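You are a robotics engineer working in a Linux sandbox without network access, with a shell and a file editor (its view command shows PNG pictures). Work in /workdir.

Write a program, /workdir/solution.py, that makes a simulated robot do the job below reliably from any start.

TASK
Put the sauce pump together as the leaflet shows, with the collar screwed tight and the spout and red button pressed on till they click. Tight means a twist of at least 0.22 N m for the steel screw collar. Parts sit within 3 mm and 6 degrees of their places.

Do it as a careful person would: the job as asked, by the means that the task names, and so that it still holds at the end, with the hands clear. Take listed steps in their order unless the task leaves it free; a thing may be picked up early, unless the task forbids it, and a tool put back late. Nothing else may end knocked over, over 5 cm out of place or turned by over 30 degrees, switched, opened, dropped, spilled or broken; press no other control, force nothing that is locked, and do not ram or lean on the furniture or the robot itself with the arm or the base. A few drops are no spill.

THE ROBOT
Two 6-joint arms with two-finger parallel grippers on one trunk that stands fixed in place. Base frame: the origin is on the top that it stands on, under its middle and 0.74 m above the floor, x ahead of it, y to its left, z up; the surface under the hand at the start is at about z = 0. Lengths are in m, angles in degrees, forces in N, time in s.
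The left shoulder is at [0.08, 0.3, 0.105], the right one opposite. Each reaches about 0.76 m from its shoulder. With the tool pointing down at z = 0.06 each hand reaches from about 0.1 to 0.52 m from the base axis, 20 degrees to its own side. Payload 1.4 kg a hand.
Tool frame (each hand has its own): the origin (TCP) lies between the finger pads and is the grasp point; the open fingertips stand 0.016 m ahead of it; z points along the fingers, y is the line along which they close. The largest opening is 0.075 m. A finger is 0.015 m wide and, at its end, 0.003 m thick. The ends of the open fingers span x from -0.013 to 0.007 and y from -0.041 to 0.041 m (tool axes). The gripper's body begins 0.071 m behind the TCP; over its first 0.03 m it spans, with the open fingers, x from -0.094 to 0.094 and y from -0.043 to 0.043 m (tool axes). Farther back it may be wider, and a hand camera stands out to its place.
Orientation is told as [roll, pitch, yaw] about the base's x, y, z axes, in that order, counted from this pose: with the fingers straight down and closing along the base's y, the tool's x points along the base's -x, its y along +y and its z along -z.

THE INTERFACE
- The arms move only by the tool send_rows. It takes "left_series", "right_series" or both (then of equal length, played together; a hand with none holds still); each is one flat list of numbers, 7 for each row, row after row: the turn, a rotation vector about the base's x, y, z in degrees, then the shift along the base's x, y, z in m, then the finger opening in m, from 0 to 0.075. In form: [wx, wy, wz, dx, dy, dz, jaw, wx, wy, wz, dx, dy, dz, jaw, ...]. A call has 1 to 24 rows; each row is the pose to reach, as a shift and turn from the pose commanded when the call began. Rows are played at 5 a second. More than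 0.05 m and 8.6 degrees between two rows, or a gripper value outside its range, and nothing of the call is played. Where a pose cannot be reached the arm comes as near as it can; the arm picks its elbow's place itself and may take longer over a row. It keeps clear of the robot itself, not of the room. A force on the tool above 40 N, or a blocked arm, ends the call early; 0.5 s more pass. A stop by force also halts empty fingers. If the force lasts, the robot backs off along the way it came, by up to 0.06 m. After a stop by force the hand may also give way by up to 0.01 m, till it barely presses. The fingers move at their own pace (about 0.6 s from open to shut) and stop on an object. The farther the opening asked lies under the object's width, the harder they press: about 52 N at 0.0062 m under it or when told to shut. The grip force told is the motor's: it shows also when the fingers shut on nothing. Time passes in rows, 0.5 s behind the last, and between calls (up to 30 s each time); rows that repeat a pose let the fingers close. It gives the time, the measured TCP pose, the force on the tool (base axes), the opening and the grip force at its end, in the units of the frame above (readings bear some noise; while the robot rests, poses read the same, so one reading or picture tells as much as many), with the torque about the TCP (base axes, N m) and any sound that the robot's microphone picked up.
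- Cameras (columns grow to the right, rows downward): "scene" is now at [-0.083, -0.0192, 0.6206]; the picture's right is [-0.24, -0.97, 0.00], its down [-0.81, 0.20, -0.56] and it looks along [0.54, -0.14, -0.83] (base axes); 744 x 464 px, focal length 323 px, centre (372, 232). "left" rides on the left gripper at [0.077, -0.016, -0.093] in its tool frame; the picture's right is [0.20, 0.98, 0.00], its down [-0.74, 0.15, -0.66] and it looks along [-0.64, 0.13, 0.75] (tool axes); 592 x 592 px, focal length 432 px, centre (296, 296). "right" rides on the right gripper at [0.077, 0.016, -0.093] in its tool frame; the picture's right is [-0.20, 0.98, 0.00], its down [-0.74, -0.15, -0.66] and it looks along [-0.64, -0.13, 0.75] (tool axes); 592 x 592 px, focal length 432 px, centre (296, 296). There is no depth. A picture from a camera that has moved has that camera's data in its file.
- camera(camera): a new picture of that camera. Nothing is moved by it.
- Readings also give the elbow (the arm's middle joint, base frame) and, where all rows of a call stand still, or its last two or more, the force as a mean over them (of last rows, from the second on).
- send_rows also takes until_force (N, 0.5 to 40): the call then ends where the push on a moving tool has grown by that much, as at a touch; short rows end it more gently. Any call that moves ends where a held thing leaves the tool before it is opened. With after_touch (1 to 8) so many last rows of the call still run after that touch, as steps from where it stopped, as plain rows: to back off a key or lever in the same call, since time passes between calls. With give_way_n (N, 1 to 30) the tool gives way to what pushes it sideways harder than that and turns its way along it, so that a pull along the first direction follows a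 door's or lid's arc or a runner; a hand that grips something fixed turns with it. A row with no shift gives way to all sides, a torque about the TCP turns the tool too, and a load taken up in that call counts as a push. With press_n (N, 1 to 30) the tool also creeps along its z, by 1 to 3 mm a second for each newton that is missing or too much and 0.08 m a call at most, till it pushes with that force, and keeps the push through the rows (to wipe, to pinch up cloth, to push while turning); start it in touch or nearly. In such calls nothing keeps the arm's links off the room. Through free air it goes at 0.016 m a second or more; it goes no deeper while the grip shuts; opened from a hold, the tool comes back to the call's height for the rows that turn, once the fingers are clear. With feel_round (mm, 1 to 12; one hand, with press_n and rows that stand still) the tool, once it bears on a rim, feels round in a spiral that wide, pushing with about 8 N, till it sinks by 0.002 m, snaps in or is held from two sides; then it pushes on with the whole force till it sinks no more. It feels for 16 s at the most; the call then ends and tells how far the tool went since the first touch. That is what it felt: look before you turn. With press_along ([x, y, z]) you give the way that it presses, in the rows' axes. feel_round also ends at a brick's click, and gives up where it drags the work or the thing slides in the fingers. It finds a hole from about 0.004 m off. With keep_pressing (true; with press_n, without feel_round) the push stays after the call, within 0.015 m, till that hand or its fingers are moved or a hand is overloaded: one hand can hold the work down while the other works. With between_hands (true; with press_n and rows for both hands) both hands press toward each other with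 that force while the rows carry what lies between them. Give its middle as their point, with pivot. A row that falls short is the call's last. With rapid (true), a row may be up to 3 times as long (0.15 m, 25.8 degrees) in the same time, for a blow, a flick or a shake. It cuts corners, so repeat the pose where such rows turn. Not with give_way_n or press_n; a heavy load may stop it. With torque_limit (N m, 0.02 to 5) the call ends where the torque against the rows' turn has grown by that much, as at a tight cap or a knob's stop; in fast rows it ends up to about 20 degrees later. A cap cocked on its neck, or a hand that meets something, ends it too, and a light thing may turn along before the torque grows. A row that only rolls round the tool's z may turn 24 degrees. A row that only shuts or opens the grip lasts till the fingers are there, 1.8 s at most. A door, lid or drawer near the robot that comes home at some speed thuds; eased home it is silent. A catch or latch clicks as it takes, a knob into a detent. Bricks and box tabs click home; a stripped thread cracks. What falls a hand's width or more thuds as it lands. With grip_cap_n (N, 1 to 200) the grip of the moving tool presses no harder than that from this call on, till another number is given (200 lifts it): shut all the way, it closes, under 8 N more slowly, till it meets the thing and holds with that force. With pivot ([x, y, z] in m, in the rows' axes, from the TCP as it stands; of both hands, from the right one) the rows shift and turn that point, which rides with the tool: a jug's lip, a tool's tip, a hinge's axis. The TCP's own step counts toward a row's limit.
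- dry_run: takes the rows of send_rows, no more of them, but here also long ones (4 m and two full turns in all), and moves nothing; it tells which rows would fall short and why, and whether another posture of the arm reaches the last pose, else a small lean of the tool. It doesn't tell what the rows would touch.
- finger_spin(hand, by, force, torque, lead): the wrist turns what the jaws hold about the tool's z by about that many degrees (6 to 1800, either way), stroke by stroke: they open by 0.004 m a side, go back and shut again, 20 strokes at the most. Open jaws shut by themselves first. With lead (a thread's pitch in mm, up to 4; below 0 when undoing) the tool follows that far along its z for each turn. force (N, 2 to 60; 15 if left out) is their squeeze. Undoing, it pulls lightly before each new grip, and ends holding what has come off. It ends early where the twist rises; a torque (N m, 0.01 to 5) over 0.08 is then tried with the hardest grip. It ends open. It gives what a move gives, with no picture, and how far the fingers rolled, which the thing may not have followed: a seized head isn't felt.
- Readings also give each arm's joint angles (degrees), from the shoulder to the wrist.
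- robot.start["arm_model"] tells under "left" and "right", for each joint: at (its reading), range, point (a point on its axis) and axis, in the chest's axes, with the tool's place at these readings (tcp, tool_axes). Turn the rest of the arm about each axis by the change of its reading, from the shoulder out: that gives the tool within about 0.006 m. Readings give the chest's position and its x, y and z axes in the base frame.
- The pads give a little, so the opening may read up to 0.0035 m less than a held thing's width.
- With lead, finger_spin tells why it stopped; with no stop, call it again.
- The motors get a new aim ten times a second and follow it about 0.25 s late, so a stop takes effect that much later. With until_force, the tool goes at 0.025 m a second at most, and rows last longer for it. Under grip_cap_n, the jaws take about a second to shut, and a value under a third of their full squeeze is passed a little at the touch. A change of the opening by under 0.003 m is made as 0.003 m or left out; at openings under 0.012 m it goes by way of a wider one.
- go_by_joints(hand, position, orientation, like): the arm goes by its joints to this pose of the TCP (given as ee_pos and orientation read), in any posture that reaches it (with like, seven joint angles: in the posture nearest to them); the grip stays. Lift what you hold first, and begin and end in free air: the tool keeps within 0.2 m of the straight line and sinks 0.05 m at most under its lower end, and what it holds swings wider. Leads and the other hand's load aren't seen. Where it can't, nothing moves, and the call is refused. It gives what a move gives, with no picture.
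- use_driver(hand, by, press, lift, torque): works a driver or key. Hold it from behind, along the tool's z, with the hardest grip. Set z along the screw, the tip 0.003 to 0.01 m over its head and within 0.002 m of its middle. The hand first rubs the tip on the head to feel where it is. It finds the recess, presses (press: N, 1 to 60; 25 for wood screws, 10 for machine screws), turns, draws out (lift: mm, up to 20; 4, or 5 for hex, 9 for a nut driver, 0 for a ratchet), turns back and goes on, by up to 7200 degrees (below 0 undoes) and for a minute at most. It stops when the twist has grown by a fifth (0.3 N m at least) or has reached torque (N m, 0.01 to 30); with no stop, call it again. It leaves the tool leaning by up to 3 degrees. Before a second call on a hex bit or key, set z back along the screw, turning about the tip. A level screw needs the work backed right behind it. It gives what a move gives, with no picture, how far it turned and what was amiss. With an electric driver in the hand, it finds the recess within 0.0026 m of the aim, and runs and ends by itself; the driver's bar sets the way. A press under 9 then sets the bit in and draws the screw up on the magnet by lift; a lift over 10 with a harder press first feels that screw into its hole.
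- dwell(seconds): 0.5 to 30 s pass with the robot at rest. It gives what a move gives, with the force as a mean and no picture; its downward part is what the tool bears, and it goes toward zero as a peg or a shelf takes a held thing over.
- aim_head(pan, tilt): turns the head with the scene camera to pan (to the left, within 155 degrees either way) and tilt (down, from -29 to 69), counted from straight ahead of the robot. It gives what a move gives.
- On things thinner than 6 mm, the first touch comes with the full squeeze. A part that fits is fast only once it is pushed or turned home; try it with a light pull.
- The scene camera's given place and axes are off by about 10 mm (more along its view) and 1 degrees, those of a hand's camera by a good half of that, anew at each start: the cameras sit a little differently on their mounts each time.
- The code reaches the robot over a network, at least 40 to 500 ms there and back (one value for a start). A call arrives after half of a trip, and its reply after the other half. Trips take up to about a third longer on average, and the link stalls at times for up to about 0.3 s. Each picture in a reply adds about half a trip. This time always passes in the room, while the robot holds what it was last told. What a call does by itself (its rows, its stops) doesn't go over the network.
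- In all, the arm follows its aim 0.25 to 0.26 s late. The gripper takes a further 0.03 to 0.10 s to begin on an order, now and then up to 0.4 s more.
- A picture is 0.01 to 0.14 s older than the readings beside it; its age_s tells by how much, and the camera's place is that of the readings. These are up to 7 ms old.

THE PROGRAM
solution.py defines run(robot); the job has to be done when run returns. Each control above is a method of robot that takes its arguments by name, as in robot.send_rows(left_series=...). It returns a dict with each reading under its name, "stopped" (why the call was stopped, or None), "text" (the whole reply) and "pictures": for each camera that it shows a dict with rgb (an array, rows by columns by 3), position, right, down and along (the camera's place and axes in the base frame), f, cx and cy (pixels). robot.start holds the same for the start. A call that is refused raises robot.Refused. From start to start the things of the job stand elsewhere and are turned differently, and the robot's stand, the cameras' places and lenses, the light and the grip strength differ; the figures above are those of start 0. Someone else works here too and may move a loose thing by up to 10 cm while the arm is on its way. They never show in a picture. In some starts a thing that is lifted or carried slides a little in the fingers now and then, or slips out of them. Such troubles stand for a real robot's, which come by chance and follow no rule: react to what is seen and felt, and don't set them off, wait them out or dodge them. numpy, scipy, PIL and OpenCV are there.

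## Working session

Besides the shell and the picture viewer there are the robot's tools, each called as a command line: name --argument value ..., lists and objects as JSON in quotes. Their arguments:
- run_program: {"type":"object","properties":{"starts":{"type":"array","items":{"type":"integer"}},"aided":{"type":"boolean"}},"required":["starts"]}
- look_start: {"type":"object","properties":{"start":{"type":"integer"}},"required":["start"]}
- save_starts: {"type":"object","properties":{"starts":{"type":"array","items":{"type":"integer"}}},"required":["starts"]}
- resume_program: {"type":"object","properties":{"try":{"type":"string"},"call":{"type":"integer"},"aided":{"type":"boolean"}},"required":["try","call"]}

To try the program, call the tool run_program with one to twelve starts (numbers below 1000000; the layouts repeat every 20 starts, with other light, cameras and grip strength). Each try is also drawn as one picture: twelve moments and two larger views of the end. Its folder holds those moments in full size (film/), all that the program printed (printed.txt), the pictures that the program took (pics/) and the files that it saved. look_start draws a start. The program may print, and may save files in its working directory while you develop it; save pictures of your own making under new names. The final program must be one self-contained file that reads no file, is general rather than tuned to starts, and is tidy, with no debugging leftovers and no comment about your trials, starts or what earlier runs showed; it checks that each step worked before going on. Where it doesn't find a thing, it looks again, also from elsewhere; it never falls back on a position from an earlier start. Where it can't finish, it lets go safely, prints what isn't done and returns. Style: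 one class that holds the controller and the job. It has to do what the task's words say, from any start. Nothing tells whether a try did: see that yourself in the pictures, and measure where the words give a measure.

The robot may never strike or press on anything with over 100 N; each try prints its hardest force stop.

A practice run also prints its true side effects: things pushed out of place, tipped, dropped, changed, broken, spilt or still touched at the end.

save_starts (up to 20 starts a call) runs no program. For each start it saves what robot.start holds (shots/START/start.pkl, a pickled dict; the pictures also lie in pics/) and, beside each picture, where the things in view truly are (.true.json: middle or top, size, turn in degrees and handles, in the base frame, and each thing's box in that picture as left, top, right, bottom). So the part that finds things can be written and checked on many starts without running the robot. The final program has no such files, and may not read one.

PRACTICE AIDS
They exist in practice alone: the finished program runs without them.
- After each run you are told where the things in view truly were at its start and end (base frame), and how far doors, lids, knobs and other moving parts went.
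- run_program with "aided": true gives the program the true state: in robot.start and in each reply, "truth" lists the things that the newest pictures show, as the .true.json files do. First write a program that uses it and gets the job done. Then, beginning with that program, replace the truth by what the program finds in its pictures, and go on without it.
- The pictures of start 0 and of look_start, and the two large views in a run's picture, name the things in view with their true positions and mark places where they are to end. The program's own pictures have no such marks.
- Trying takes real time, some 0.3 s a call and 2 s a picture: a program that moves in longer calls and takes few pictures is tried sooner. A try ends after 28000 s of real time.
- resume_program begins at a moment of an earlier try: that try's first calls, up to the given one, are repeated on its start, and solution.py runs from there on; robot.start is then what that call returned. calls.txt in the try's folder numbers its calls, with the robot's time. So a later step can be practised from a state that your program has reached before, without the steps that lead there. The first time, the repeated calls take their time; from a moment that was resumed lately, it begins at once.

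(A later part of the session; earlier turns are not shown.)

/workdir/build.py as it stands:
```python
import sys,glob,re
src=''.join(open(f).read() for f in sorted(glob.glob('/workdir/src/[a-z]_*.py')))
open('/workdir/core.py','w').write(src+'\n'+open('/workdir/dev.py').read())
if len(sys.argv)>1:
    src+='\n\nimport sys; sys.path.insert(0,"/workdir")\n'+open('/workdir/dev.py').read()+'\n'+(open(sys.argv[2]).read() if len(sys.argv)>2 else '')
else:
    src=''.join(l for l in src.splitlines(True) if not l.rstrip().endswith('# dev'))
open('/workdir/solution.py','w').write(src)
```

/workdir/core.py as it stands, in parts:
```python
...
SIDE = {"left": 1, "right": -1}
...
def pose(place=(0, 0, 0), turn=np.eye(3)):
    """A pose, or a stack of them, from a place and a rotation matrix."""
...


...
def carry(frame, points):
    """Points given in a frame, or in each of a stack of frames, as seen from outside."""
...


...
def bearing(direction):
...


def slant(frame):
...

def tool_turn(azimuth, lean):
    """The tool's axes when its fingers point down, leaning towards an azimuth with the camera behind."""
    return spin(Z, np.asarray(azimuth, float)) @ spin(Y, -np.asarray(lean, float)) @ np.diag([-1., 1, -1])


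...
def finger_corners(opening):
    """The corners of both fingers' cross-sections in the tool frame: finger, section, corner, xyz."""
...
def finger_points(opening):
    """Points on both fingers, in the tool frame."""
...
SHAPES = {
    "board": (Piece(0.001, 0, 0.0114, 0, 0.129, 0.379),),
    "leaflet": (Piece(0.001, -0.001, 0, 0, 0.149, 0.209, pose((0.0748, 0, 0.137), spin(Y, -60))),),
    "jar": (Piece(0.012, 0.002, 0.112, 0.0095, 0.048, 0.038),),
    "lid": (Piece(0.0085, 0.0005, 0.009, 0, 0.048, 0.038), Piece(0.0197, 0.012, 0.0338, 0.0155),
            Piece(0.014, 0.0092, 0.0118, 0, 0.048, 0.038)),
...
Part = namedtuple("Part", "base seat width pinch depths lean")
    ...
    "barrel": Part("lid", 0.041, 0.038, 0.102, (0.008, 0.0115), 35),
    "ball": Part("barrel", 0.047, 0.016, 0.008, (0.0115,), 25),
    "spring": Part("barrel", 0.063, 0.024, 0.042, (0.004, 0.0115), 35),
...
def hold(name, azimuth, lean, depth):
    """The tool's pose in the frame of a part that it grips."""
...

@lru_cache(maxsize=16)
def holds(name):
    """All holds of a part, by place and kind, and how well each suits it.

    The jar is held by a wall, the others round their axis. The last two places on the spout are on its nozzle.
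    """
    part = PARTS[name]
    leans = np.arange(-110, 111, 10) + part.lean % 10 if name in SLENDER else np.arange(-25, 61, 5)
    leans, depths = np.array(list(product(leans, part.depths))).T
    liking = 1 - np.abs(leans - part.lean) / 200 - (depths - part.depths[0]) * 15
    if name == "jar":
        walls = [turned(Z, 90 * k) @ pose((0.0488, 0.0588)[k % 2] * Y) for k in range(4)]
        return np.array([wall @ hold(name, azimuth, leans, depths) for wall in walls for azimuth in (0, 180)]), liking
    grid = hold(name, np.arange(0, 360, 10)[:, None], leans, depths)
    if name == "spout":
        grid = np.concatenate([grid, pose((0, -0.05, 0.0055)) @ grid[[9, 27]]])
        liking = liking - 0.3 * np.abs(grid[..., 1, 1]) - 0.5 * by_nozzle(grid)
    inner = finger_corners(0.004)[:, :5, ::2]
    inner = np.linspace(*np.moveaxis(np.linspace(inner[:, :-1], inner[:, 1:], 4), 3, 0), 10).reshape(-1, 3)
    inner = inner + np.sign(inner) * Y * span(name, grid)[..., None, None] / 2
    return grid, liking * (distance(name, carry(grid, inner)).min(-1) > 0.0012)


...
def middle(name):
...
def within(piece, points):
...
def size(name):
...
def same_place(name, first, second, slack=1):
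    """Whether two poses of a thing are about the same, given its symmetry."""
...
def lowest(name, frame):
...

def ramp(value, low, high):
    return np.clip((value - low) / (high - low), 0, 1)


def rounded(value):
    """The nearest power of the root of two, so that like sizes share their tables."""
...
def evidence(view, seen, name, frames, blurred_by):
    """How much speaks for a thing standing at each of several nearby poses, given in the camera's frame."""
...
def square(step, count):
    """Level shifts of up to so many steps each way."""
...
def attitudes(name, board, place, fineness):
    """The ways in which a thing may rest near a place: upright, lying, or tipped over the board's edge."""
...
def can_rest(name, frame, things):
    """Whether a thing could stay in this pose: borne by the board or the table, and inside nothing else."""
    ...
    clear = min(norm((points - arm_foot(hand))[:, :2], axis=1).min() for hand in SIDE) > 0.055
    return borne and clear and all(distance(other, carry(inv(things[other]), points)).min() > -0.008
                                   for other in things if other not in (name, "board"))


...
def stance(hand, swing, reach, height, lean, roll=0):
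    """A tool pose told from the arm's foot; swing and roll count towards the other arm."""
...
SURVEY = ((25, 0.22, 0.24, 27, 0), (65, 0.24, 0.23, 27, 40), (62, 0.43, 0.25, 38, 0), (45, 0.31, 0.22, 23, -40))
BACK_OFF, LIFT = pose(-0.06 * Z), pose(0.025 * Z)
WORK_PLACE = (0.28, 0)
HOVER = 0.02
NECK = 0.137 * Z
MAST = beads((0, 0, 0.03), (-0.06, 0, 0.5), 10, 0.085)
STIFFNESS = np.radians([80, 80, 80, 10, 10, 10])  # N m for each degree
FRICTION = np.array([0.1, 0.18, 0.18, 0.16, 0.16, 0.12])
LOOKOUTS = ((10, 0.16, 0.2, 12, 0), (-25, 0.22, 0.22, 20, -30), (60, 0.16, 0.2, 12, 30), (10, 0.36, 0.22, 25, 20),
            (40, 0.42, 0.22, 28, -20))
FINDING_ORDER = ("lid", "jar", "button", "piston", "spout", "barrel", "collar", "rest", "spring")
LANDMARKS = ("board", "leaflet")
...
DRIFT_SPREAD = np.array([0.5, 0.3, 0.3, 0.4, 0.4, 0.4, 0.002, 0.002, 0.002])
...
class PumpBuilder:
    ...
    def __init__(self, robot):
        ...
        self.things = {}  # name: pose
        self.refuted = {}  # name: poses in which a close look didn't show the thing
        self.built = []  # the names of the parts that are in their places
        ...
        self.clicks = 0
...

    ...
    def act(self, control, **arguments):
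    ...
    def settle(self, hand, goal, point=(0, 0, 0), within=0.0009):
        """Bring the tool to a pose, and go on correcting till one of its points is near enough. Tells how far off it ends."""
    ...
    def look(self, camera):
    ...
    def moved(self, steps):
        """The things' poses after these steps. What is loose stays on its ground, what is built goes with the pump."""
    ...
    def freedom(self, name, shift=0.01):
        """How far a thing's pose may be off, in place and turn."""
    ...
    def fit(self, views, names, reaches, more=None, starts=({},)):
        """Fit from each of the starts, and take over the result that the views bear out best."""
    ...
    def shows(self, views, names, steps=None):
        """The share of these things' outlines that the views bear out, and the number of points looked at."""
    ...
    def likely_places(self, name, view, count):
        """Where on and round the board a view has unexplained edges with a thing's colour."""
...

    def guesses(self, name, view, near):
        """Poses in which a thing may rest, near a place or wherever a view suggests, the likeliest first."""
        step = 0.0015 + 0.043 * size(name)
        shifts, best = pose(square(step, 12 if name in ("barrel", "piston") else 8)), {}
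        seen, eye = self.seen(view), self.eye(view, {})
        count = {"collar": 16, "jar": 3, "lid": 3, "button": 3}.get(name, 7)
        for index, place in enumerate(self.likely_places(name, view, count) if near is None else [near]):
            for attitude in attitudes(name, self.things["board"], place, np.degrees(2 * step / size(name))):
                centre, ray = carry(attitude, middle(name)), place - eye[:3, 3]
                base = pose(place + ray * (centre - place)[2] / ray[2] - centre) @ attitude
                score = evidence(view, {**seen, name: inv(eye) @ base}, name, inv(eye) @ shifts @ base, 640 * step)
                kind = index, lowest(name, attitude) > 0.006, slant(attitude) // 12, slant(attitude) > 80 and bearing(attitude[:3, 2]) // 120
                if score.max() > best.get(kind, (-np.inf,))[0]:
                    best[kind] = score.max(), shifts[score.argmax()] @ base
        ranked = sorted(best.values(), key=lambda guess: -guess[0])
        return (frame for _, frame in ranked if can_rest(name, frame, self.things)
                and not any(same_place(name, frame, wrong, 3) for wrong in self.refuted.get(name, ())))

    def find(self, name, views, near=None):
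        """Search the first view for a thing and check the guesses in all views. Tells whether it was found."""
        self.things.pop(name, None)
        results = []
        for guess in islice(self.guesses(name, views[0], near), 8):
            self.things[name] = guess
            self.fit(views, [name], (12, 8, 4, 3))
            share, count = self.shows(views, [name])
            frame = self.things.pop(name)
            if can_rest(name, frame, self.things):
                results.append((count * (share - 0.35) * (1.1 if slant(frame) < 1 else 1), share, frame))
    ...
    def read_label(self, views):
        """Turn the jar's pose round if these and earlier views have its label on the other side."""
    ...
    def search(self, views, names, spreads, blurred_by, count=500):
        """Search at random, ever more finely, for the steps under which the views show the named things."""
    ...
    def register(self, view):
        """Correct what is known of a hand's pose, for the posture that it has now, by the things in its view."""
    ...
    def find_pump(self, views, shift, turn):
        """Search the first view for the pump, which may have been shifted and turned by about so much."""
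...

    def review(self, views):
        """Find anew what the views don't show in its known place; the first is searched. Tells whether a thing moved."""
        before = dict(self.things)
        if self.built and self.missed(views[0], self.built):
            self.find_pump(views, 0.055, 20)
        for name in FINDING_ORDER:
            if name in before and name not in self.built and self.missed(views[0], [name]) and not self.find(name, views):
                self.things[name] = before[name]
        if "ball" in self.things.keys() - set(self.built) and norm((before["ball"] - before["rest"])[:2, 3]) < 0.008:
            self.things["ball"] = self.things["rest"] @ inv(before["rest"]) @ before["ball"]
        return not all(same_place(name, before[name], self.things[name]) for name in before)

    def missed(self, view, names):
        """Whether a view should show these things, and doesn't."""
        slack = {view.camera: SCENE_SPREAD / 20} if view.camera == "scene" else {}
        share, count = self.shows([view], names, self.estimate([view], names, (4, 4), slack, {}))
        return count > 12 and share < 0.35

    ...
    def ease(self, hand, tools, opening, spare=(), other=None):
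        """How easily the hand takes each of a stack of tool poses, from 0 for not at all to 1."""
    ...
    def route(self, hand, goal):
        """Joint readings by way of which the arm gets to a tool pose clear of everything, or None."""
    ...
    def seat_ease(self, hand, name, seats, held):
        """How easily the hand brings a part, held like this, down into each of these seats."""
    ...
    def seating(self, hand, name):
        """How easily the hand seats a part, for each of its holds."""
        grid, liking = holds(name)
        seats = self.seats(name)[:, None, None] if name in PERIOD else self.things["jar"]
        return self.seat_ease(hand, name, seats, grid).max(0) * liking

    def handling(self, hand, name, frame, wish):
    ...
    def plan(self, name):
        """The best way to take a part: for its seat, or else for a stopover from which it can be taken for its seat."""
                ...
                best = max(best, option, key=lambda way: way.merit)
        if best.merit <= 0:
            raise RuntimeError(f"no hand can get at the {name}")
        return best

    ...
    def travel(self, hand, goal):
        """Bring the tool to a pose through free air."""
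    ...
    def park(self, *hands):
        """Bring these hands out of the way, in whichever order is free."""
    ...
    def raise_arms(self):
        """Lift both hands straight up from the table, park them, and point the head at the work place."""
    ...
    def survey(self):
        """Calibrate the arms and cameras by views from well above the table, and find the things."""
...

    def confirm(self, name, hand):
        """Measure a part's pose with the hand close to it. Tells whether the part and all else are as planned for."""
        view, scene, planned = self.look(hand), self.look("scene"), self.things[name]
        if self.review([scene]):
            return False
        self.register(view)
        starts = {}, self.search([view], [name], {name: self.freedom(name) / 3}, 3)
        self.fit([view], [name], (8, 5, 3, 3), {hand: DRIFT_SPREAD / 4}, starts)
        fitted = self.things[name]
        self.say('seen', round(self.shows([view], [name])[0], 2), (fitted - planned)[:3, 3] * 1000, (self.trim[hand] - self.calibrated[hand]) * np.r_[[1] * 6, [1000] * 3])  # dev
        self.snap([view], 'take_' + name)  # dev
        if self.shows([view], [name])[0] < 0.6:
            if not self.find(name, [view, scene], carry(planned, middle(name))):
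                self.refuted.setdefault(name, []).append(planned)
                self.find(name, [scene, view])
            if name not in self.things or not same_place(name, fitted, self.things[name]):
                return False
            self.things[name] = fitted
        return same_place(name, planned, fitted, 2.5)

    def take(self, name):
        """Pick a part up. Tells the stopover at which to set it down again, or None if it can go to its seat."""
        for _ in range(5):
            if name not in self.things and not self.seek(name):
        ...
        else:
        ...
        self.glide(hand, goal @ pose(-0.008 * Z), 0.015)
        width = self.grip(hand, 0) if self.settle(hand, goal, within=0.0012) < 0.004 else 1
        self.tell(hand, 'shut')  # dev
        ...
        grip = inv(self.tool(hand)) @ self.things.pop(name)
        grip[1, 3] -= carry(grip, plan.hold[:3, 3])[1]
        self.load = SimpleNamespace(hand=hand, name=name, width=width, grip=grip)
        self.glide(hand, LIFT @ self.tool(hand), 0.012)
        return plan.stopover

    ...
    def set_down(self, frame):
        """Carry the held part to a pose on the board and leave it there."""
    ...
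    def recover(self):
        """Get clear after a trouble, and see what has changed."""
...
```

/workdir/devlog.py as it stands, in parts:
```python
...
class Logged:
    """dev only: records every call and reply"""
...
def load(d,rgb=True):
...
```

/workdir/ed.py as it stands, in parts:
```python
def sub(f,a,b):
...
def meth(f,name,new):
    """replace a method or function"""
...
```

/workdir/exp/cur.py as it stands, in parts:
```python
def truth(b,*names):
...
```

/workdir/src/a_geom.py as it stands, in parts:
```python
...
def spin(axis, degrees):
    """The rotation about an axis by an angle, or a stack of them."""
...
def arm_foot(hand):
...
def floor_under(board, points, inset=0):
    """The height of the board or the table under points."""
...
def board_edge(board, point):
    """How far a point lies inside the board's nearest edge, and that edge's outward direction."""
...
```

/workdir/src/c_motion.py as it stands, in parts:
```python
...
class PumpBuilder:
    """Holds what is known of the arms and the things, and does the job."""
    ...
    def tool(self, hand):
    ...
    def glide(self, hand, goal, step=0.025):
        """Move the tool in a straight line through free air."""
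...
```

```bash
cd /workdir && export OMP_NUM_THREADS=1 OPENBLAS_NUM_THREADS=1 && python3 - <<'E'
from ed import *
sub('c','''LOOKOUTS = ((10, 0.16, 0.2, 12, 0), (-25, 0.22, 0.22, 20, -30), (60, 0.16, 0.2, 12, 30), (10, 0.36, 0.22, 25, 20),
            (40, 0.42, 0.22, 28, -20))
''','')
sub('c','BACK_OFF, LIFT =','''LOOKOUTS = ((-30, 0.18, 0.2, 20, 80), (-10, 0.22, 0.2, 15, 100), (10, 0.22, 0.2, 15, 100), (70, 0.18, 0.2, 30, 100),
            (70, 0.4, 0.2, 20, 0), (60, 0.28, 0.2, 15, -20), (20, 0.28, 0.2, 15, 20))
BACK_OFF, LIFT =''')
# ball holds
sub('a','"ball": Part("barrel", 0.047, 0.016, 0.008, (0.0115,), 25),','"ball": Part("barrel", 0.047, 0.016, 0.008, (0.0105, 0.012), 10),')
sub('a','''    inner = finger_corners(0.004)[:, :5, ::2]
''','''    if name == "ball":  # finger tips that touch its rest push it away
        liking = liking * ramp(carry(grid, finger_points(part.width))[..., 2].min(-1), -0.001, 0.002) ** 2
    inner = finger_corners(0.004)[:, :5, ::2]
''')
sub('b','''def ramp(value, low, high):
    return np.clip((value - low) / (high - low), 0, 1)


''','')
sub('a','''def tool_turn(''','''def ramp(value, low, high):
    return np.clip((value - low) / (high - low), 0, 1)


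def tool_turn(''')
sub('e','''        grid, liking = holds(name)
        seats =''','''        grid, liking = holds(name)
        if name == "ball":
            return self.seat_ease(hand, name, self.seats(name), BALL_HOLD).max() * liking
        seats =''')
sub('a','''@lru_cache(maxsize=16)
def holds''','''BALL_HOLD = hold("ball", 0, 30, 0.011)  # the ball has no upright, so it is seated like this however it was taken


@lru_cache(maxsize=16)
def holds''')
sub('g','''        grip[1, 3] -= carry(grip, plan.hold[:3, 3])[1]
''','''        grip[1, 3] -= carry(grip, plan.hold[:3, 3])[1]
        if name == "ball":
            grip = pose(carry(grip, middle(name)), BALL_HOLD[:3, :3].T) @ pose(-middle(name))
''')
sub('g','''        width = self.grip(hand, 0) if self.settle(hand, goal, within=0.0012) < 0.004 else 1''','''        there = self.settle(hand, goal, within=0.0012) < 0.004
        width = self.grip(hand, 0, 15 if name == "ball" else 200) if there else 1''')
meth('f','grip','''
    def grip(self, hand, opening, force=200):
        """Open or shut the fingers where they are, with this force at the most. Tells how far apart they end."""
        self.opening[hand] = opening
        self.act("send_rows", **{hand + "_series": [0, 0, 0, 0, 0, 0, opening] * 2}, grip_cap_n=force)
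        return self.reading[hand + "_width"]
''')
# behind the leaflet
sub('b','''    return borne and clear and all(''','''    behind = within(SHAPES["leaflet"][0], carry(inv(things["leaflet"]) @ frame, middle(name)))
    clear &= behind[2] > 0 or abs(behind[1]) > SHAPES["leaflet"][0].b
    return borne and clear and all(''')
meth('d','guesses','''
    def guesses(self, name, view, near):
        """Poses in which a thing may rest, near a pose or wherever a view suggests, the likeliest first."""
        step = 0.0015 + 0.043 * size(name)
        shifts, best = pose(square(step, 12 if name in ("barrel", "piston") else 8)), {}
        seen, eye = self.seen(view), self.eye(view, {})
        count = {"collar": 16, "jar": 3, "lid": 3, "button": 3}.get(name, 7)
        for index, place in enumerate(self.likely_places(name, view, count) if near is None else [carry(near, middle(name))]):
            for attitude in attitudes(name, self.things["board"], place, np.degrees(2 * step / size(name))):
                centre, ray = carry(attitude, middle(name)), place - eye[:3, 3]
                base = pose(place + ray * (centre - place)[2] / ray[2] - centre) @ attitude
                score = evidence(view, {**seen, name: inv(eye) @ base}, name, inv(eye) @ shifts @ base, 640 * step)
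                kind = index, lowest(name, attitude) > 0.006, slant(attitude) // 12, slant(attitude) > 80 and bearing(attitude[:3, 2]) // 120
                if score.max() > best.get(kind, (-np.inf,))[0]:
                    best[kind] = score.max(), shifts[score.argmax()] @ base
        ranked = [frame for _, frame in sorted(best.values(), key=lambda guess: -guess[0])]
        return (frame for frame in [near] * (near is not None) + ranked if self.credible(name, frame))

    def credible(self, name, frame):
        """Whether a thing can rest in this pose, and hasn't been looked for there in vain."""
        centre = carry(frame, middle(name))
        return can_rest(name, frame, self.things) and all(norm(centre - place) > 0.02 for place in self.refuted.get(name, ()))

    def refute(self, name, frame):
        """Note that a thing isn't to be had where it was taken to be."""
        self.things.pop(name, None)
        self.refuted.setdefault(name, []).append(carry(frame, middle(name)))
''')
meth('d','find','''
    def find(self, name, views, near=None, least=10):
        """Search the first view for a thing and check the guesses in all views. Tells how clearly it shows, or 0."""
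        self.things.pop(name, None)
        results = [(0, None)]
        for guess in list(islice(self.guesses(name, views[0], near), 8)):
            self.things[name] = guess
            self.fit(views, [name], (12, 8, 4, 3))
            share, count = self.shows(views, [name])
            frame = self.things.pop(name)
            if share > 0.45 and self.credible(name, frame):
                results.append((count * (share - 0.35) * (1.1 if slant(frame) < 1 else 1) * (3 if name == "ball" else 1), frame))
        weight, frame = max(results, key=lambda result: result[0])
        self.note = round(weight)  # dev
        self.say('find', name, views[0].camera, round(weight), frame is not None and frame[:3, 3] * 1000)  # dev
        if weight < least:
            return 0
        self.things[name] = frame
        if name == "jar":
            self.label_vote = 0
            self.read_label(views)
        return weight
''')
meth('d','review','''
    def review(self, views):
        """Find anew what the views don't show in its known place; the first is searched. Tells whether a thing moved."""
        before = dict(self.things)
        if self.built and self.missed(views[0], self.built):
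            self.find_pump(views, 0.055, 20)
            share, count = self.shows(views, self.built)
            self.say('pump missed', round(share, 2), count, (self.things['jar'] - before['jar'])[:3, 3] * 1000)  # dev
            if share < 0.45 or count < 80:
                self.things = dict(before)
        for name in FINDING_ORDER:
            if name in before and name not in self.built and self.missed(views[0], [name]) and not self.find(name, views):
                self.things[name] = before[name]
        if "ball" in self.things.keys() - set(self.built) and norm((before["ball"] - before.get("rest", 0))[:2, 3]) < 0.008:
            self.things["ball"] = self.things["rest"] @ inv(before["rest"]) @ before["ball"]
        return not all(same_place(name, before[name], self.things[name]) for name in before)
''')
sub('c','self.refuted = {}  # name: poses in which a close look didn\'t show the thing','self.refuted = {}  # name: places where a close look didn\'t show the thing')
sub('e','''        if best.merit <= 0:
            raise''','''        if best.merit <= 0:
            self.refute(name, frame)
            raise''')
sub('f','''        for name in FINDING_ORDER:
            if name not in self.things and not any(self.find(name, [view, scene]) for view in views):
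                self.seek(name)
        if "rest" in self.things:
            self.things["ball"] = pose(0.01 * Z) @ self.things["rest"]
''','''        for name in FINDING_ORDER:
            if name not in self.things and not any(self.find(name, [view, scene], least=CLEAR) for view in views):
                self.seek(name)
''')
meth('f','seek','''
    def lookouts(self):
        """Views of the table from one place after another, each with one from the head."""
        self.park(*SIDE)
        yield [self.look("scene")]
        for hand in SIDE:
            for swing, *numbers in LOOKOUTS:
                goal = stance(hand, swing - 4 * (self.failures % 4), *numbers)
                if self.route(hand, goal) is not None:
                    self.travel(hand, goal)
                    view = self.look(hand)
                    self.register(view)
                    yield [view, self.look("scene")]
            self.park(hand)

    def seek(self, name):
        """Look for a thing till it shows clearly, or else go by its best faint sighting. Tells whether it was found."""
        if name == "ball" and "rest" in self.things and self.credible(name, pose(0.01 * Z) @ self.things["rest"]):
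            self.things[name] = pose(0.01 * Z) @ self.things["rest"]
            return True
        best = 0, None
        for views in self.lookouts():
            weight = self.find(name, views, least=5)
            if weight > CLEAR:
                return True
            best = max(best, (weight, self.things.pop(name, None)), key=lambda sighting: sighting[0])
        if best[0]:
            self.things[name] = best[1]
        else:
            self.refuted.pop(name, None)
        return name in self.things
''')
sub('c','HOVER = 0.02\n','HOVER = 0.02\nCLEAR = 20  # how clearly a thing has to show for a search to end\n')
meth('f','confirm','''
    def confirm(self, name, hand):
        """Measure a part's pose with the hand close to it. Tells whether the part and all else are as planned for."""
        view, scene, planned = self.look(hand), self.look("scene"), self.things[name]
        if self.review([scene]):
            return False
        self.register(view)
        starts = {}, self.search([view], [name], {name: self.freedom(name) / 3}, 3)
        self.fit([view], [name], (8, 5, 3, 3), {hand: DRIFT_SPREAD / 4}, starts)
        fitted, share = self.things[name], self.shows([view], [name])[0]
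        self.say('seen', round(share, 2), (fitted - planned)[:3, 3] * 1000, (self.trim[hand] - self.calibrated[hand]) * np.r_[[1] * 6, [1000] * 3])  # dev
        self.snap([view], 'take_' + name)  # dev
        if share < 0.6:
            found = self.find(name, [view, scene], fitted)
            if found and not same_place(name, fitted, self.things[name]):
                return False
            if not found and share < 0.38:
                self.refute(name, planned)
                self.find(name, [view, scene], least=CLEAR)
                return False
            self.things[name] = fitted
        return same_place(name, planned, fitted, 2.5)
''')
E
python3 build.py; python3 -c "
from core import *
g,l=holds('ball'); print(np.c_[180-slant(g[0]),l[0]*100].round()[8:24].T)"; cat t_find.py; (python3 t_plan.py > v/plan_new.txt 2>&1 &)
```

```text
[[ 5.  5.  0.  0.  5.  5. 10. 10. 15. 15. 20. 20. 25. 25. 30. 30.]
 [92. 90. 95. 93. 96. 95. 69. 98. 46. 95. 30. 93. 19. 74. 12. 56.]]
from viz import *; from data import *; from mont import mont; import time,sys,pickle
np.set_printoptions(suppress=True,precision=1,linewidth=150)
from multiprocessing import Pool
cv2.setNumThreads(1)
def setup(i):
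    L,pics,th=survey(i); r=Replay(L); b=PumpBuilder(r); V=r.views(b)
    b.things,b.trim,b.mount,pl=pickle.load(open(f'v/cal{i}.pkl','rb'))
    for w,p in zip(V,pl): w.play=p; b.cover(w)
    return b,V[:1]+V[2:5]+V[6:9],th
def one(i):
    b,V,th=setup(i); t=time.time()
    B=b.things['board']; tb=pose((*th['board']['centre'][:2],0),spin(Z,th['board']['yaw']+90)); W=tb@inv(B)
    o=[f"{i}"]
    for n in ('lid','jar','button','piston','spout','barrel','collar','rest','spring'):
        f=b.find(n,V)
        if not f: o.append(f'{n}:NONE{b.note}'); continue
        if n=='jar': o.append(f'({b.read_label(V):.2f})')
        F=W@b.things[n]; e=norm(carry(F,middle(n))-true_mid(th[n]))*1000; de=slant(F)-th[n]['tilt']
        dy=wrapped(bearing(F[:3,0])-th[n]['yaw'],180 if n=='lid' else 360) if n in('jar','lid','spout') else 0
        o.append(f"{n[:3]} {b.note[1]:.2f}"+(f" **e{e:.0f} t{de:.0f} y{dy:.0f}" if e>4 or abs(de)>4 or abs(dy)>3 else ''))
    cv2.imwrite(f'v/f{i}.png',draw(b,V[0],cover=True)[200:770,120:1440]); mont([draw(b,w,sc=1) for w in V[1:]],f'v/c{i}.png',3)
    pickle.dump(b.things,open(f'v/things{i}.pkl','wb'))
    return ' '.join(o)+f' {time.time()-t:.0f}s'
if __name__=='__main__':
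    with Pool(2) as p:
        for s in p.imap(one,list(map(int,sys.argv[1:])) or range(20)): print(s,flush=True)
```

```bash
cd /workdir && export OMP_NUM_THREADS=1 OPENBLAS_NUM_THREADS=1 && python3 - <<'E'
from ed import *
sub('f','''                self.seek(name)
        self.snap''','''                self.seek(name)
        self.seek("ball")
        self.snap''')
E
sleep 200; cat v/plan_new.txt; cat mk.sh; sh mk.sh <<'E'
def run(robot):
    b=PumpBuilder(Logged(robot)); b.raise_arms(); b.survey()
    def where():
        b.look('scene'); t=[t for t in b.robot.truth if t['name'].endswith('ball')]
        return np.array(t[0]['centre']) if t else None
    rng=np.random.default_rng(int(b.things['jar'][0,3]*1e6))
    for k in range(3):
        try:
            b.take('ball'); truth(b,'ball','rest'); hand=b.load.hand; b.snap([b.look(hand)],'held'); truth(b,'ball','rest')
            if k==0:
                f=b.tool(hand)@b.load.grip; b.load=None; b.grip(hand,0.03); b.glide(hand,pose(0.04*Z)@b.tool(hand))
            else:
                b.park(hand)
                for _ in range(200):
                    p=np.array([rng.uniform(.12,.45),rng.uniform(-.55,.3),0]); p[2]=floor_under(b.things['board'],p)
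                    if abs(board_edge(b.things['board'],p)[0])<0.02 or (k==1)!=(p[2]>0): continue
                    g=pose(p,spin(Z,bearing(p-arm_foot(hand))))@BALL_HOLD
                    if b.ease(hand,np.array([pose(0.003*Z)@g,LIFT@g]),0.046).min()>0.8: break
                b.set_down(pose(0.003*Z)@g@b.load.grip); p=b.things.pop('ball')
            b.say('SEEK',k)
            for views in b.lookouts():
                b.find('ball',views,least=999); truth(b,'ball')
            b.mark(f'seek{k}')
            c=[t for n in range(b.robot.n) for t in [None]] and [t['centre'] for t in b.robot.truth if t['name'].endswith('ball')]
            c=c[0] if c else p[:3,3]+0.008*Z
            b.things['ball']=pose(np.array(c)-0.008*Z); b.refuted={}
        except RuntimeError as e:
            b.say('TROUBLE',e); b.recover()
    b.say('END')
E
```

```text
0 lid l92/30 bar l90/45 bal r93/10 spr l34/105[29 17]L > l58/95 pis r92/35 col r89/50 spo r91/45 but r60/5[ 31 -27] > r97/40 6s
1 jar r61/20[25 -6] lid l91/25 bar l95/45 bal r81/15 spr l98/35 pis r89/35 col r41/15[ 25 -22] > r96/30 spo r47/15[ 31 -21] > r91/35 but r99/35 11s
2 lid l96/25 bar l95/45 bal l97/10 spr l94/35 pis l88/35 col r95/40 spo r80/55 but r87/45 4s
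3 jar r41/25[26 -2] lid l96/25 bar r79/45 bal l96/10 spr l99/35 pis r95/45 col r100/30 spo r16/20[ 32 -20] > r92/35 but r96/35 25s
4 lid l92/25 bar l69/95 bal l98/10 spr l99/35 pis l99/35 col r92/35 spo r49/5[ 34 -19] > r79/40 but r91/40 14s
5 jar l64/30[27  0] lid l97/25 bar l94/45 bal l97/10 spr l97/35 col r97/35 but r95/35 6s
6 jar r40/30[33 -8] lid l94/30 bar l94/45 bal l97/10 spr l99/35 pis l85/45 col l81/60 spo r91/35 but l91/40 21s
7 jar r42/35[23 -7] lid r87/25 bar l95/45 bal l88/5 spr l36/105[29 14]L > l64/85 pis r30/85 col r96/35 spo r30/10[ 32 -21] > r92/35 but r12/15[ 21 -23] > r68/35 39s
8 jar r68/20[ 35 -11] lid l93/30 bar r81/45 bal r88/10 spr l94/45 pis r95/45 col r97/35 spo r53/25[ 32 -26] > r81/45 but l91/45 8s
9 lid l91/30 bar l90/45 bal l87/10 spr l69/75 pis l83/45 col l87/40 spo r51/35[42 -8] > l73/45 but r97/40 13s
10 lid l94/25 bar l91/45 bal l98/10 spr l99/35 pis l87/35 col r97/35 spo r53/20[ 32 -19] > r76/45 but r96/35 6s
11 jar r68/20[27 -7] lid l69/50 bar l95/45 bal l97/10 spr l100/35 pis r95/35 spo r85/35 but l55/55 6s
12 lid l93/25 bar l94/45 bal l95/5 spr l97/35 pis r89/35 col r97/35 spo r56/5[ 31 -20] > r84/40 but r96/40 6s
13 jar r64/30[28  0] lid r95/25 bar l80/65 bal l97/10 pis l66/65 col r93/35 spo r80/45 but r97/35 7s
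14 lid l97/25 bar l95/45 bal l97/10 spr l96/35 pis r100/35 col r97/35 spo r56/20[ 31 -19] > r79/50 but r90/45 6s
15 lid l98/25 bar l95/45 bal l98/10 spr l95/35 pis l95/35 col r95/35 spo r95/40 but r50/5[ 34 -16] > r97/40 5s
16 lid l93/25 bar l94/45 bal l97/10 spr l97/35 pis r95/35 col r97/35 spo r44/10[ 32 -25] > r88/35 but r64/35 5s
17 jar l61/30[26  0] lid l98/25 bar l45/105[26 19]L > l70/85 bal l97/10 spr l98/35 pis r43/45 col r97/35 spo r40/5[ 32 -20] > r84/35 but r76/50 8s
18 lid l92/20 bar l100/35 bal l97/10 spr l34/55 pis r96/35 col r97/35 spo r80/40 but r96/40 4s
19 jar r45/20[31 -6] lid l92/25 bar l17/105[37 14]L > l45/35[32 16]L > l91/45 bal l87/10 spr l73/65 pis r95/35 col r94/35 spo r51/5[ 32 -22] > r72/50 but r97/40 64s
cat /workdir/exp/lib.py - > /workdir/exp/cur.py && cd /workdir && python3 build.py dev exp/cur.py
```

run_program --starts '[16,28,41,51,62]' --aided true

```text
start 16: the program ran to its end; ended at 335 s after 161 calls; force stops 0; side effects: none; picture: runs/035_start16/film.png
truly, at the start (base frame, m): steel pump jar middle [0.322, -0.08, 0.068], turned -52.0 degrees; black pump lid middle [0.396, 0.087, 0.029], turned 158.0 degrees; white pump barrel middle [0.401, 0.294, 0.065], turned -69.0 degrees; steel valve ball middle [0.265, 0.09, 0.03], turned -90.0 degrees; steel spring middle [0.215, 0.134, 0.04], turned 18.0 degrees; blue piston middle [0.44, -0.181, 0.052], turned -54.0 degrees; steel screw collar middle [0.37, -0.391, 0.025], turned 122.0 degrees; black pump spout middle [0.173, -0.338, 0.02], turned -115.0 degrees; red push button middle [0.203, -0.161, 0.016], turned 31.0 degrees; ball rest middle [0.265, 0.09, 0.018], turned -90.0 degrees; green prep board middle [0.34, -0.06, 0.006], turned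 -90.0 degrees; sauce pump leaflet middle [0.611, 0.07, 0.133], turned -84.0 degrees
truly, at the end (base frame, m): steel pump jar middle [0.394, -0.067, 0.068], turned -52.0 degrees; black pump lid middle [0.396, 0.087, 0.029], turned 158.0 degrees; white pump barrel middle [0.401, 0.294, 0.065], turned -69.0 degrees; steel valve ball middle [0.145, 0.077, 0.008], turned -56.0 degrees; steel spring middle [0.215, 0.134, 0.04], turned 18.0 degrees; blue piston middle [0.44, -0.181, 0.052], turned -54.0 degrees; steel screw collar middle [0.37, -0.391, 0.025], turned 122.0 degrees; black pump spout middle [0.173, -0.338, 0.02], turned -115.0 degrees; red push button middle [0.203, -0.161, 0.016], turned 31.0 degrees; ball rest middle [0.264, 0.089, 0.018], turned -94.0 degrees; green prep board middle [0.34, -0.06, 0.006], turned -90.0 degrees

start 28: the program ran to its end; ended at 345 s after 204 calls; force stops 0; side effects: none; picture: runs/035_start28/film.png
truly, at the start (base frame, m): steel pump jar middle [0.144, -0.034, 0.066], turned 46.0 degrees; black pump lid middle [0.335, 0.105, 0.029], turned -90.0 degrees; white pump barrel middle [0.178, 0.179, 0.065], turned -28.0 degrees; steel valve ball middle [0.215, 0.09, 0.03], turned -90.0 degrees; steel spring middle [0.281, 0.316, 0.04], turned -54.0 degrees; blue piston middle [0.328, -0.214, 0.052], turned -95.0 degrees; steel screw collar middle [0.398, -0.324, 0.025], turned 144.0 degrees; black pump spout middle [0.292, -0.39, 0.029], turned 56.0 degrees; red push button middle [0.278, -0.023, 0.02], turned 29.0 degrees; green prep board middle [0.29, -0.06, 0.006], turned -90.0 degrees; ball rest middle [0.215, 0.09, 0.018], turned -90.0 degrees; sauce pump leaflet middle [0.546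, 0.023, 0.133], turned -86.0 degrees
truly, at the end (base frame, m): steel pump jar middle [0.144, -0.034, 0.066], turned 46.0 degrees; black pump lid middle [0.335, 0.105, 0.029], turned -90.0 degrees; white pump barrel middle [0.178, 0.179, 0.065], turned -28.0 degrees; steel valve ball middle [0.417, -0.518, 0.008], turned -165.0 degrees; steel spring middle [0.281, 0.316, 0.04], turned -54.0 degrees; blue piston middle [0.328, -0.214, 0.052], turned -95.0 degrees; steel screw collar middle [0.398, -0.324, 0.025], turned 144.0 degrees; black pump spout middle [0.292, -0.39, 0.029], turned 56.0 degrees; red push button middle [0.278, -0.023, 0.02], turned 29.0 degrees; ball rest middle [0.215, 0.091, 0.017], turned -90.0 degrees; green prep board middle [0.29, -0.06, 0.006], turned -90.0 degrees; sauce pump leaflet middle [0.546, 0.023, 0.133], turned -86.0 degrees

start 41: the program ran to its end; ended at 209 s after 109 calls; force stops 0; side effects: none; picture: runs/035_start41/film.png
truly, at the start (base frame, m): steel pump jar middle [0.141, -0.074, 0.066], turned 9.0 degrees; black pump lid middle [0.35, 0.06, 0.029], turned -72.0 degrees; white pump barrel middle [0.301, 0.225, 0.065], turned -32.0 degrees; steel valve ball middle [0.212, 0.032, 0.03], turned -90.0 degrees; steel spring middle [0.213, 0.099, 0.04], turned -5.0 degrees; blue piston middle [0.394, -0.072, 0.052], turned -177.0 degrees; steel screw collar middle [0.163, -0.252, 0.025], turned -90.0 degrees; black pump spout middle [0.187, -0.37, 0.029], turned 128.0 degrees; red push button middle [0.411, -0.353, 0.02], turned -112.0 degrees; green prep board middle [0.288, -0.118, 0.006], turned -90.0 degrees; sauce pump leaflet middle [0.566, -0.081, 0.133], turned -88.0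 degrees; ball rest middle [0.212, 0.032, 0.018], turned -90.0 degrees
truly, at the end (base frame, m): steel pump jar middle [0.141, -0.074, 0.066], turned 9.0 degrees; black pump lid middle [0.35, 0.06, 0.029], turned -72.0 degrees; white pump barrel middle [0.301, 0.225, 0.065], turned -32.0 degrees; steel valve ball middle [0.232, -0.515, 0.008], turned -154.0 degrees; steel spring middle [0.213, 0.099, 0.04], turned -5.0 degrees; blue piston middle [0.394, -0.072, 0.052], turned -177.0 degrees; steel screw collar middle [0.163, -0.252, 0.025], turned -90.0 degrees; black pump spout middle [0.187, -0.37, 0.029], turned 128.0 degrees; red push button middle [0.411, -0.353, 0.02], turned -112.0 degrees; green prep board middle [0.288, -0.118, 0.006], turned -90.0 degrees; sauce pump leaflet middle [0.566, -0.081, 0.133], turned -88.0 degrees; ball rest middle [0.214, 0.03, 0.018], turned -85.0 degrees

start 51: the program ran to its end; ended at 172 s after 112 calls; force stops 0; side effects: none; picture: runs/035_start51/film.png
truly, at the start (base frame, m): steel pump jar middle [0.215, -0.038, 0.068], turned 101.0 degrees; black pump lid middle [0.39, -0.072, 0.029], turned 95.0 degrees; white pump barrel middle [0.349, 0.162, 0.065], turned 38.0 degrees; steel valve ball middle [0.261, 0.07, 0.03], turned -90.0 degrees; steel spring middle [0.401, 0.259, 0.04], turned -178.0 degrees; blue piston middle [0.449, -0.232, 0.052], turned 69.0 degrees; steel screw collar middle [0.464, -0.353, 0.025], turned 59.0 degrees; black pump spout middle [0.325, -0.419, 0.029], turned 71.0 degrees; red push button middle [0.222, -0.304, 0.02], turned -112.0 degrees; green prep board middle [0.336, -0.08, 0.006], turned -90.0 degrees; ball rest middle [0.261, 0.07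, 0.018], turned -90.0 degrees; sauce pump leaflet middle [0.609, -0.065, 0.133], turned -88.0 degrees
truly, at the end (base frame, m): steel pump jar middle [0.215, -0.038, 0.068], turned 101.0 degrees; black pump lid middle [0.39, -0.072, 0.029], turned 95.0 degrees; white pump barrel middle [0.349, 0.162, 0.065], turned 38.0 degrees; steel valve ball middle [0.105, 0.201, 0.008], turned -68.0 degrees; steel spring middle [0.401, 0.259, 0.04], turned -178.0 degrees; blue piston middle [0.449, -0.232, 0.052], turned 69.0 degrees; steel screw collar middle [0.464, -0.353, 0.025], turned 59.0 degrees; black pump spout middle [0.325, -0.419, 0.029], turned 71.0 degrees; red push button middle [0.222, -0.304, 0.02], turned -112.0 degrees; green prep board middle [0.336, -0.08, 0.006], turned -90.0 degrees; ball rest middle [0.262, 0.069, 0.018], turned -91.0 degrees

start 62: the program ran to its end; ended at 396 s after 207 calls; force stops 0; side effects: none; picture: runs/035_start62/film.png
truly, at the start (base frame, m): steel pump jar middle [0.284, 0.116, 0.068], turned -153.0 degrees; black pump lid middle [0.415, 0.298, 0.029], turned 88.0 degrees; white pump barrel middle [0.323, 0.252, 0.065], turned -106.0 degrees; steel valve ball middle [0.267, 0.256, 0.03], turned -90.0 degrees; steel spring middle [0.426, 0.459, 0.04], turned 127.0 degrees; blue piston middle [0.427, 0.097, 0.052], turned -20.0 degrees; steel screw collar middle [0.371, -0.197, 0.025], turned 61.0 degrees; black pump spout middle [0.286, -0.16, 0.029], turned 165.0 degrees; red push button middle [0.467, -0.18, 0.02], turned -108.0 degrees; ball rest middle [0.267, 0.256, 0.018], turned -90.0 degrees; green prep board middle [0.342, 0.106, 0.006], turned -90.0 degrees; sauce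 pump leaflet middle [0.608, 0.101, 0.133], turned -94.0 degrees
truly, at the end (base frame, m): steel pump jar middle [0.284, 0.116, 0.068], turned -153.0 degrees; black pump lid middle [0.415, 0.298, 0.029], turned 88.0 degrees; white pump barrel middle [0.323, 0.252, 0.065], turned -106.0 degrees; steel valve ball middle [0.149, 0.033, 0.008], turned 164.0 degrees; steel spring middle [0.426, 0.459, 0.04], turned 127.0 degrees; blue piston middle [0.427, 0.097, 0.052], turned -20.0 degrees; steel screw collar middle [0.371, -0.197, 0.025], turned 61.0 degrees; black pump spout middle [0.286, -0.16, 0.029], turned 165.0 degrees; red push button middle [0.467, -0.18, 0.02], turned -108.0 degrees; ball rest middle [0.27, 0.256, 0.018], turned -90.0 degrees; green prep board middle [0.342, 0.106, 0.006], turned -90.0 degrees; sauce pump leaflet middle [0.608, 0.101, 0.133], turned -94.0 degrees
```

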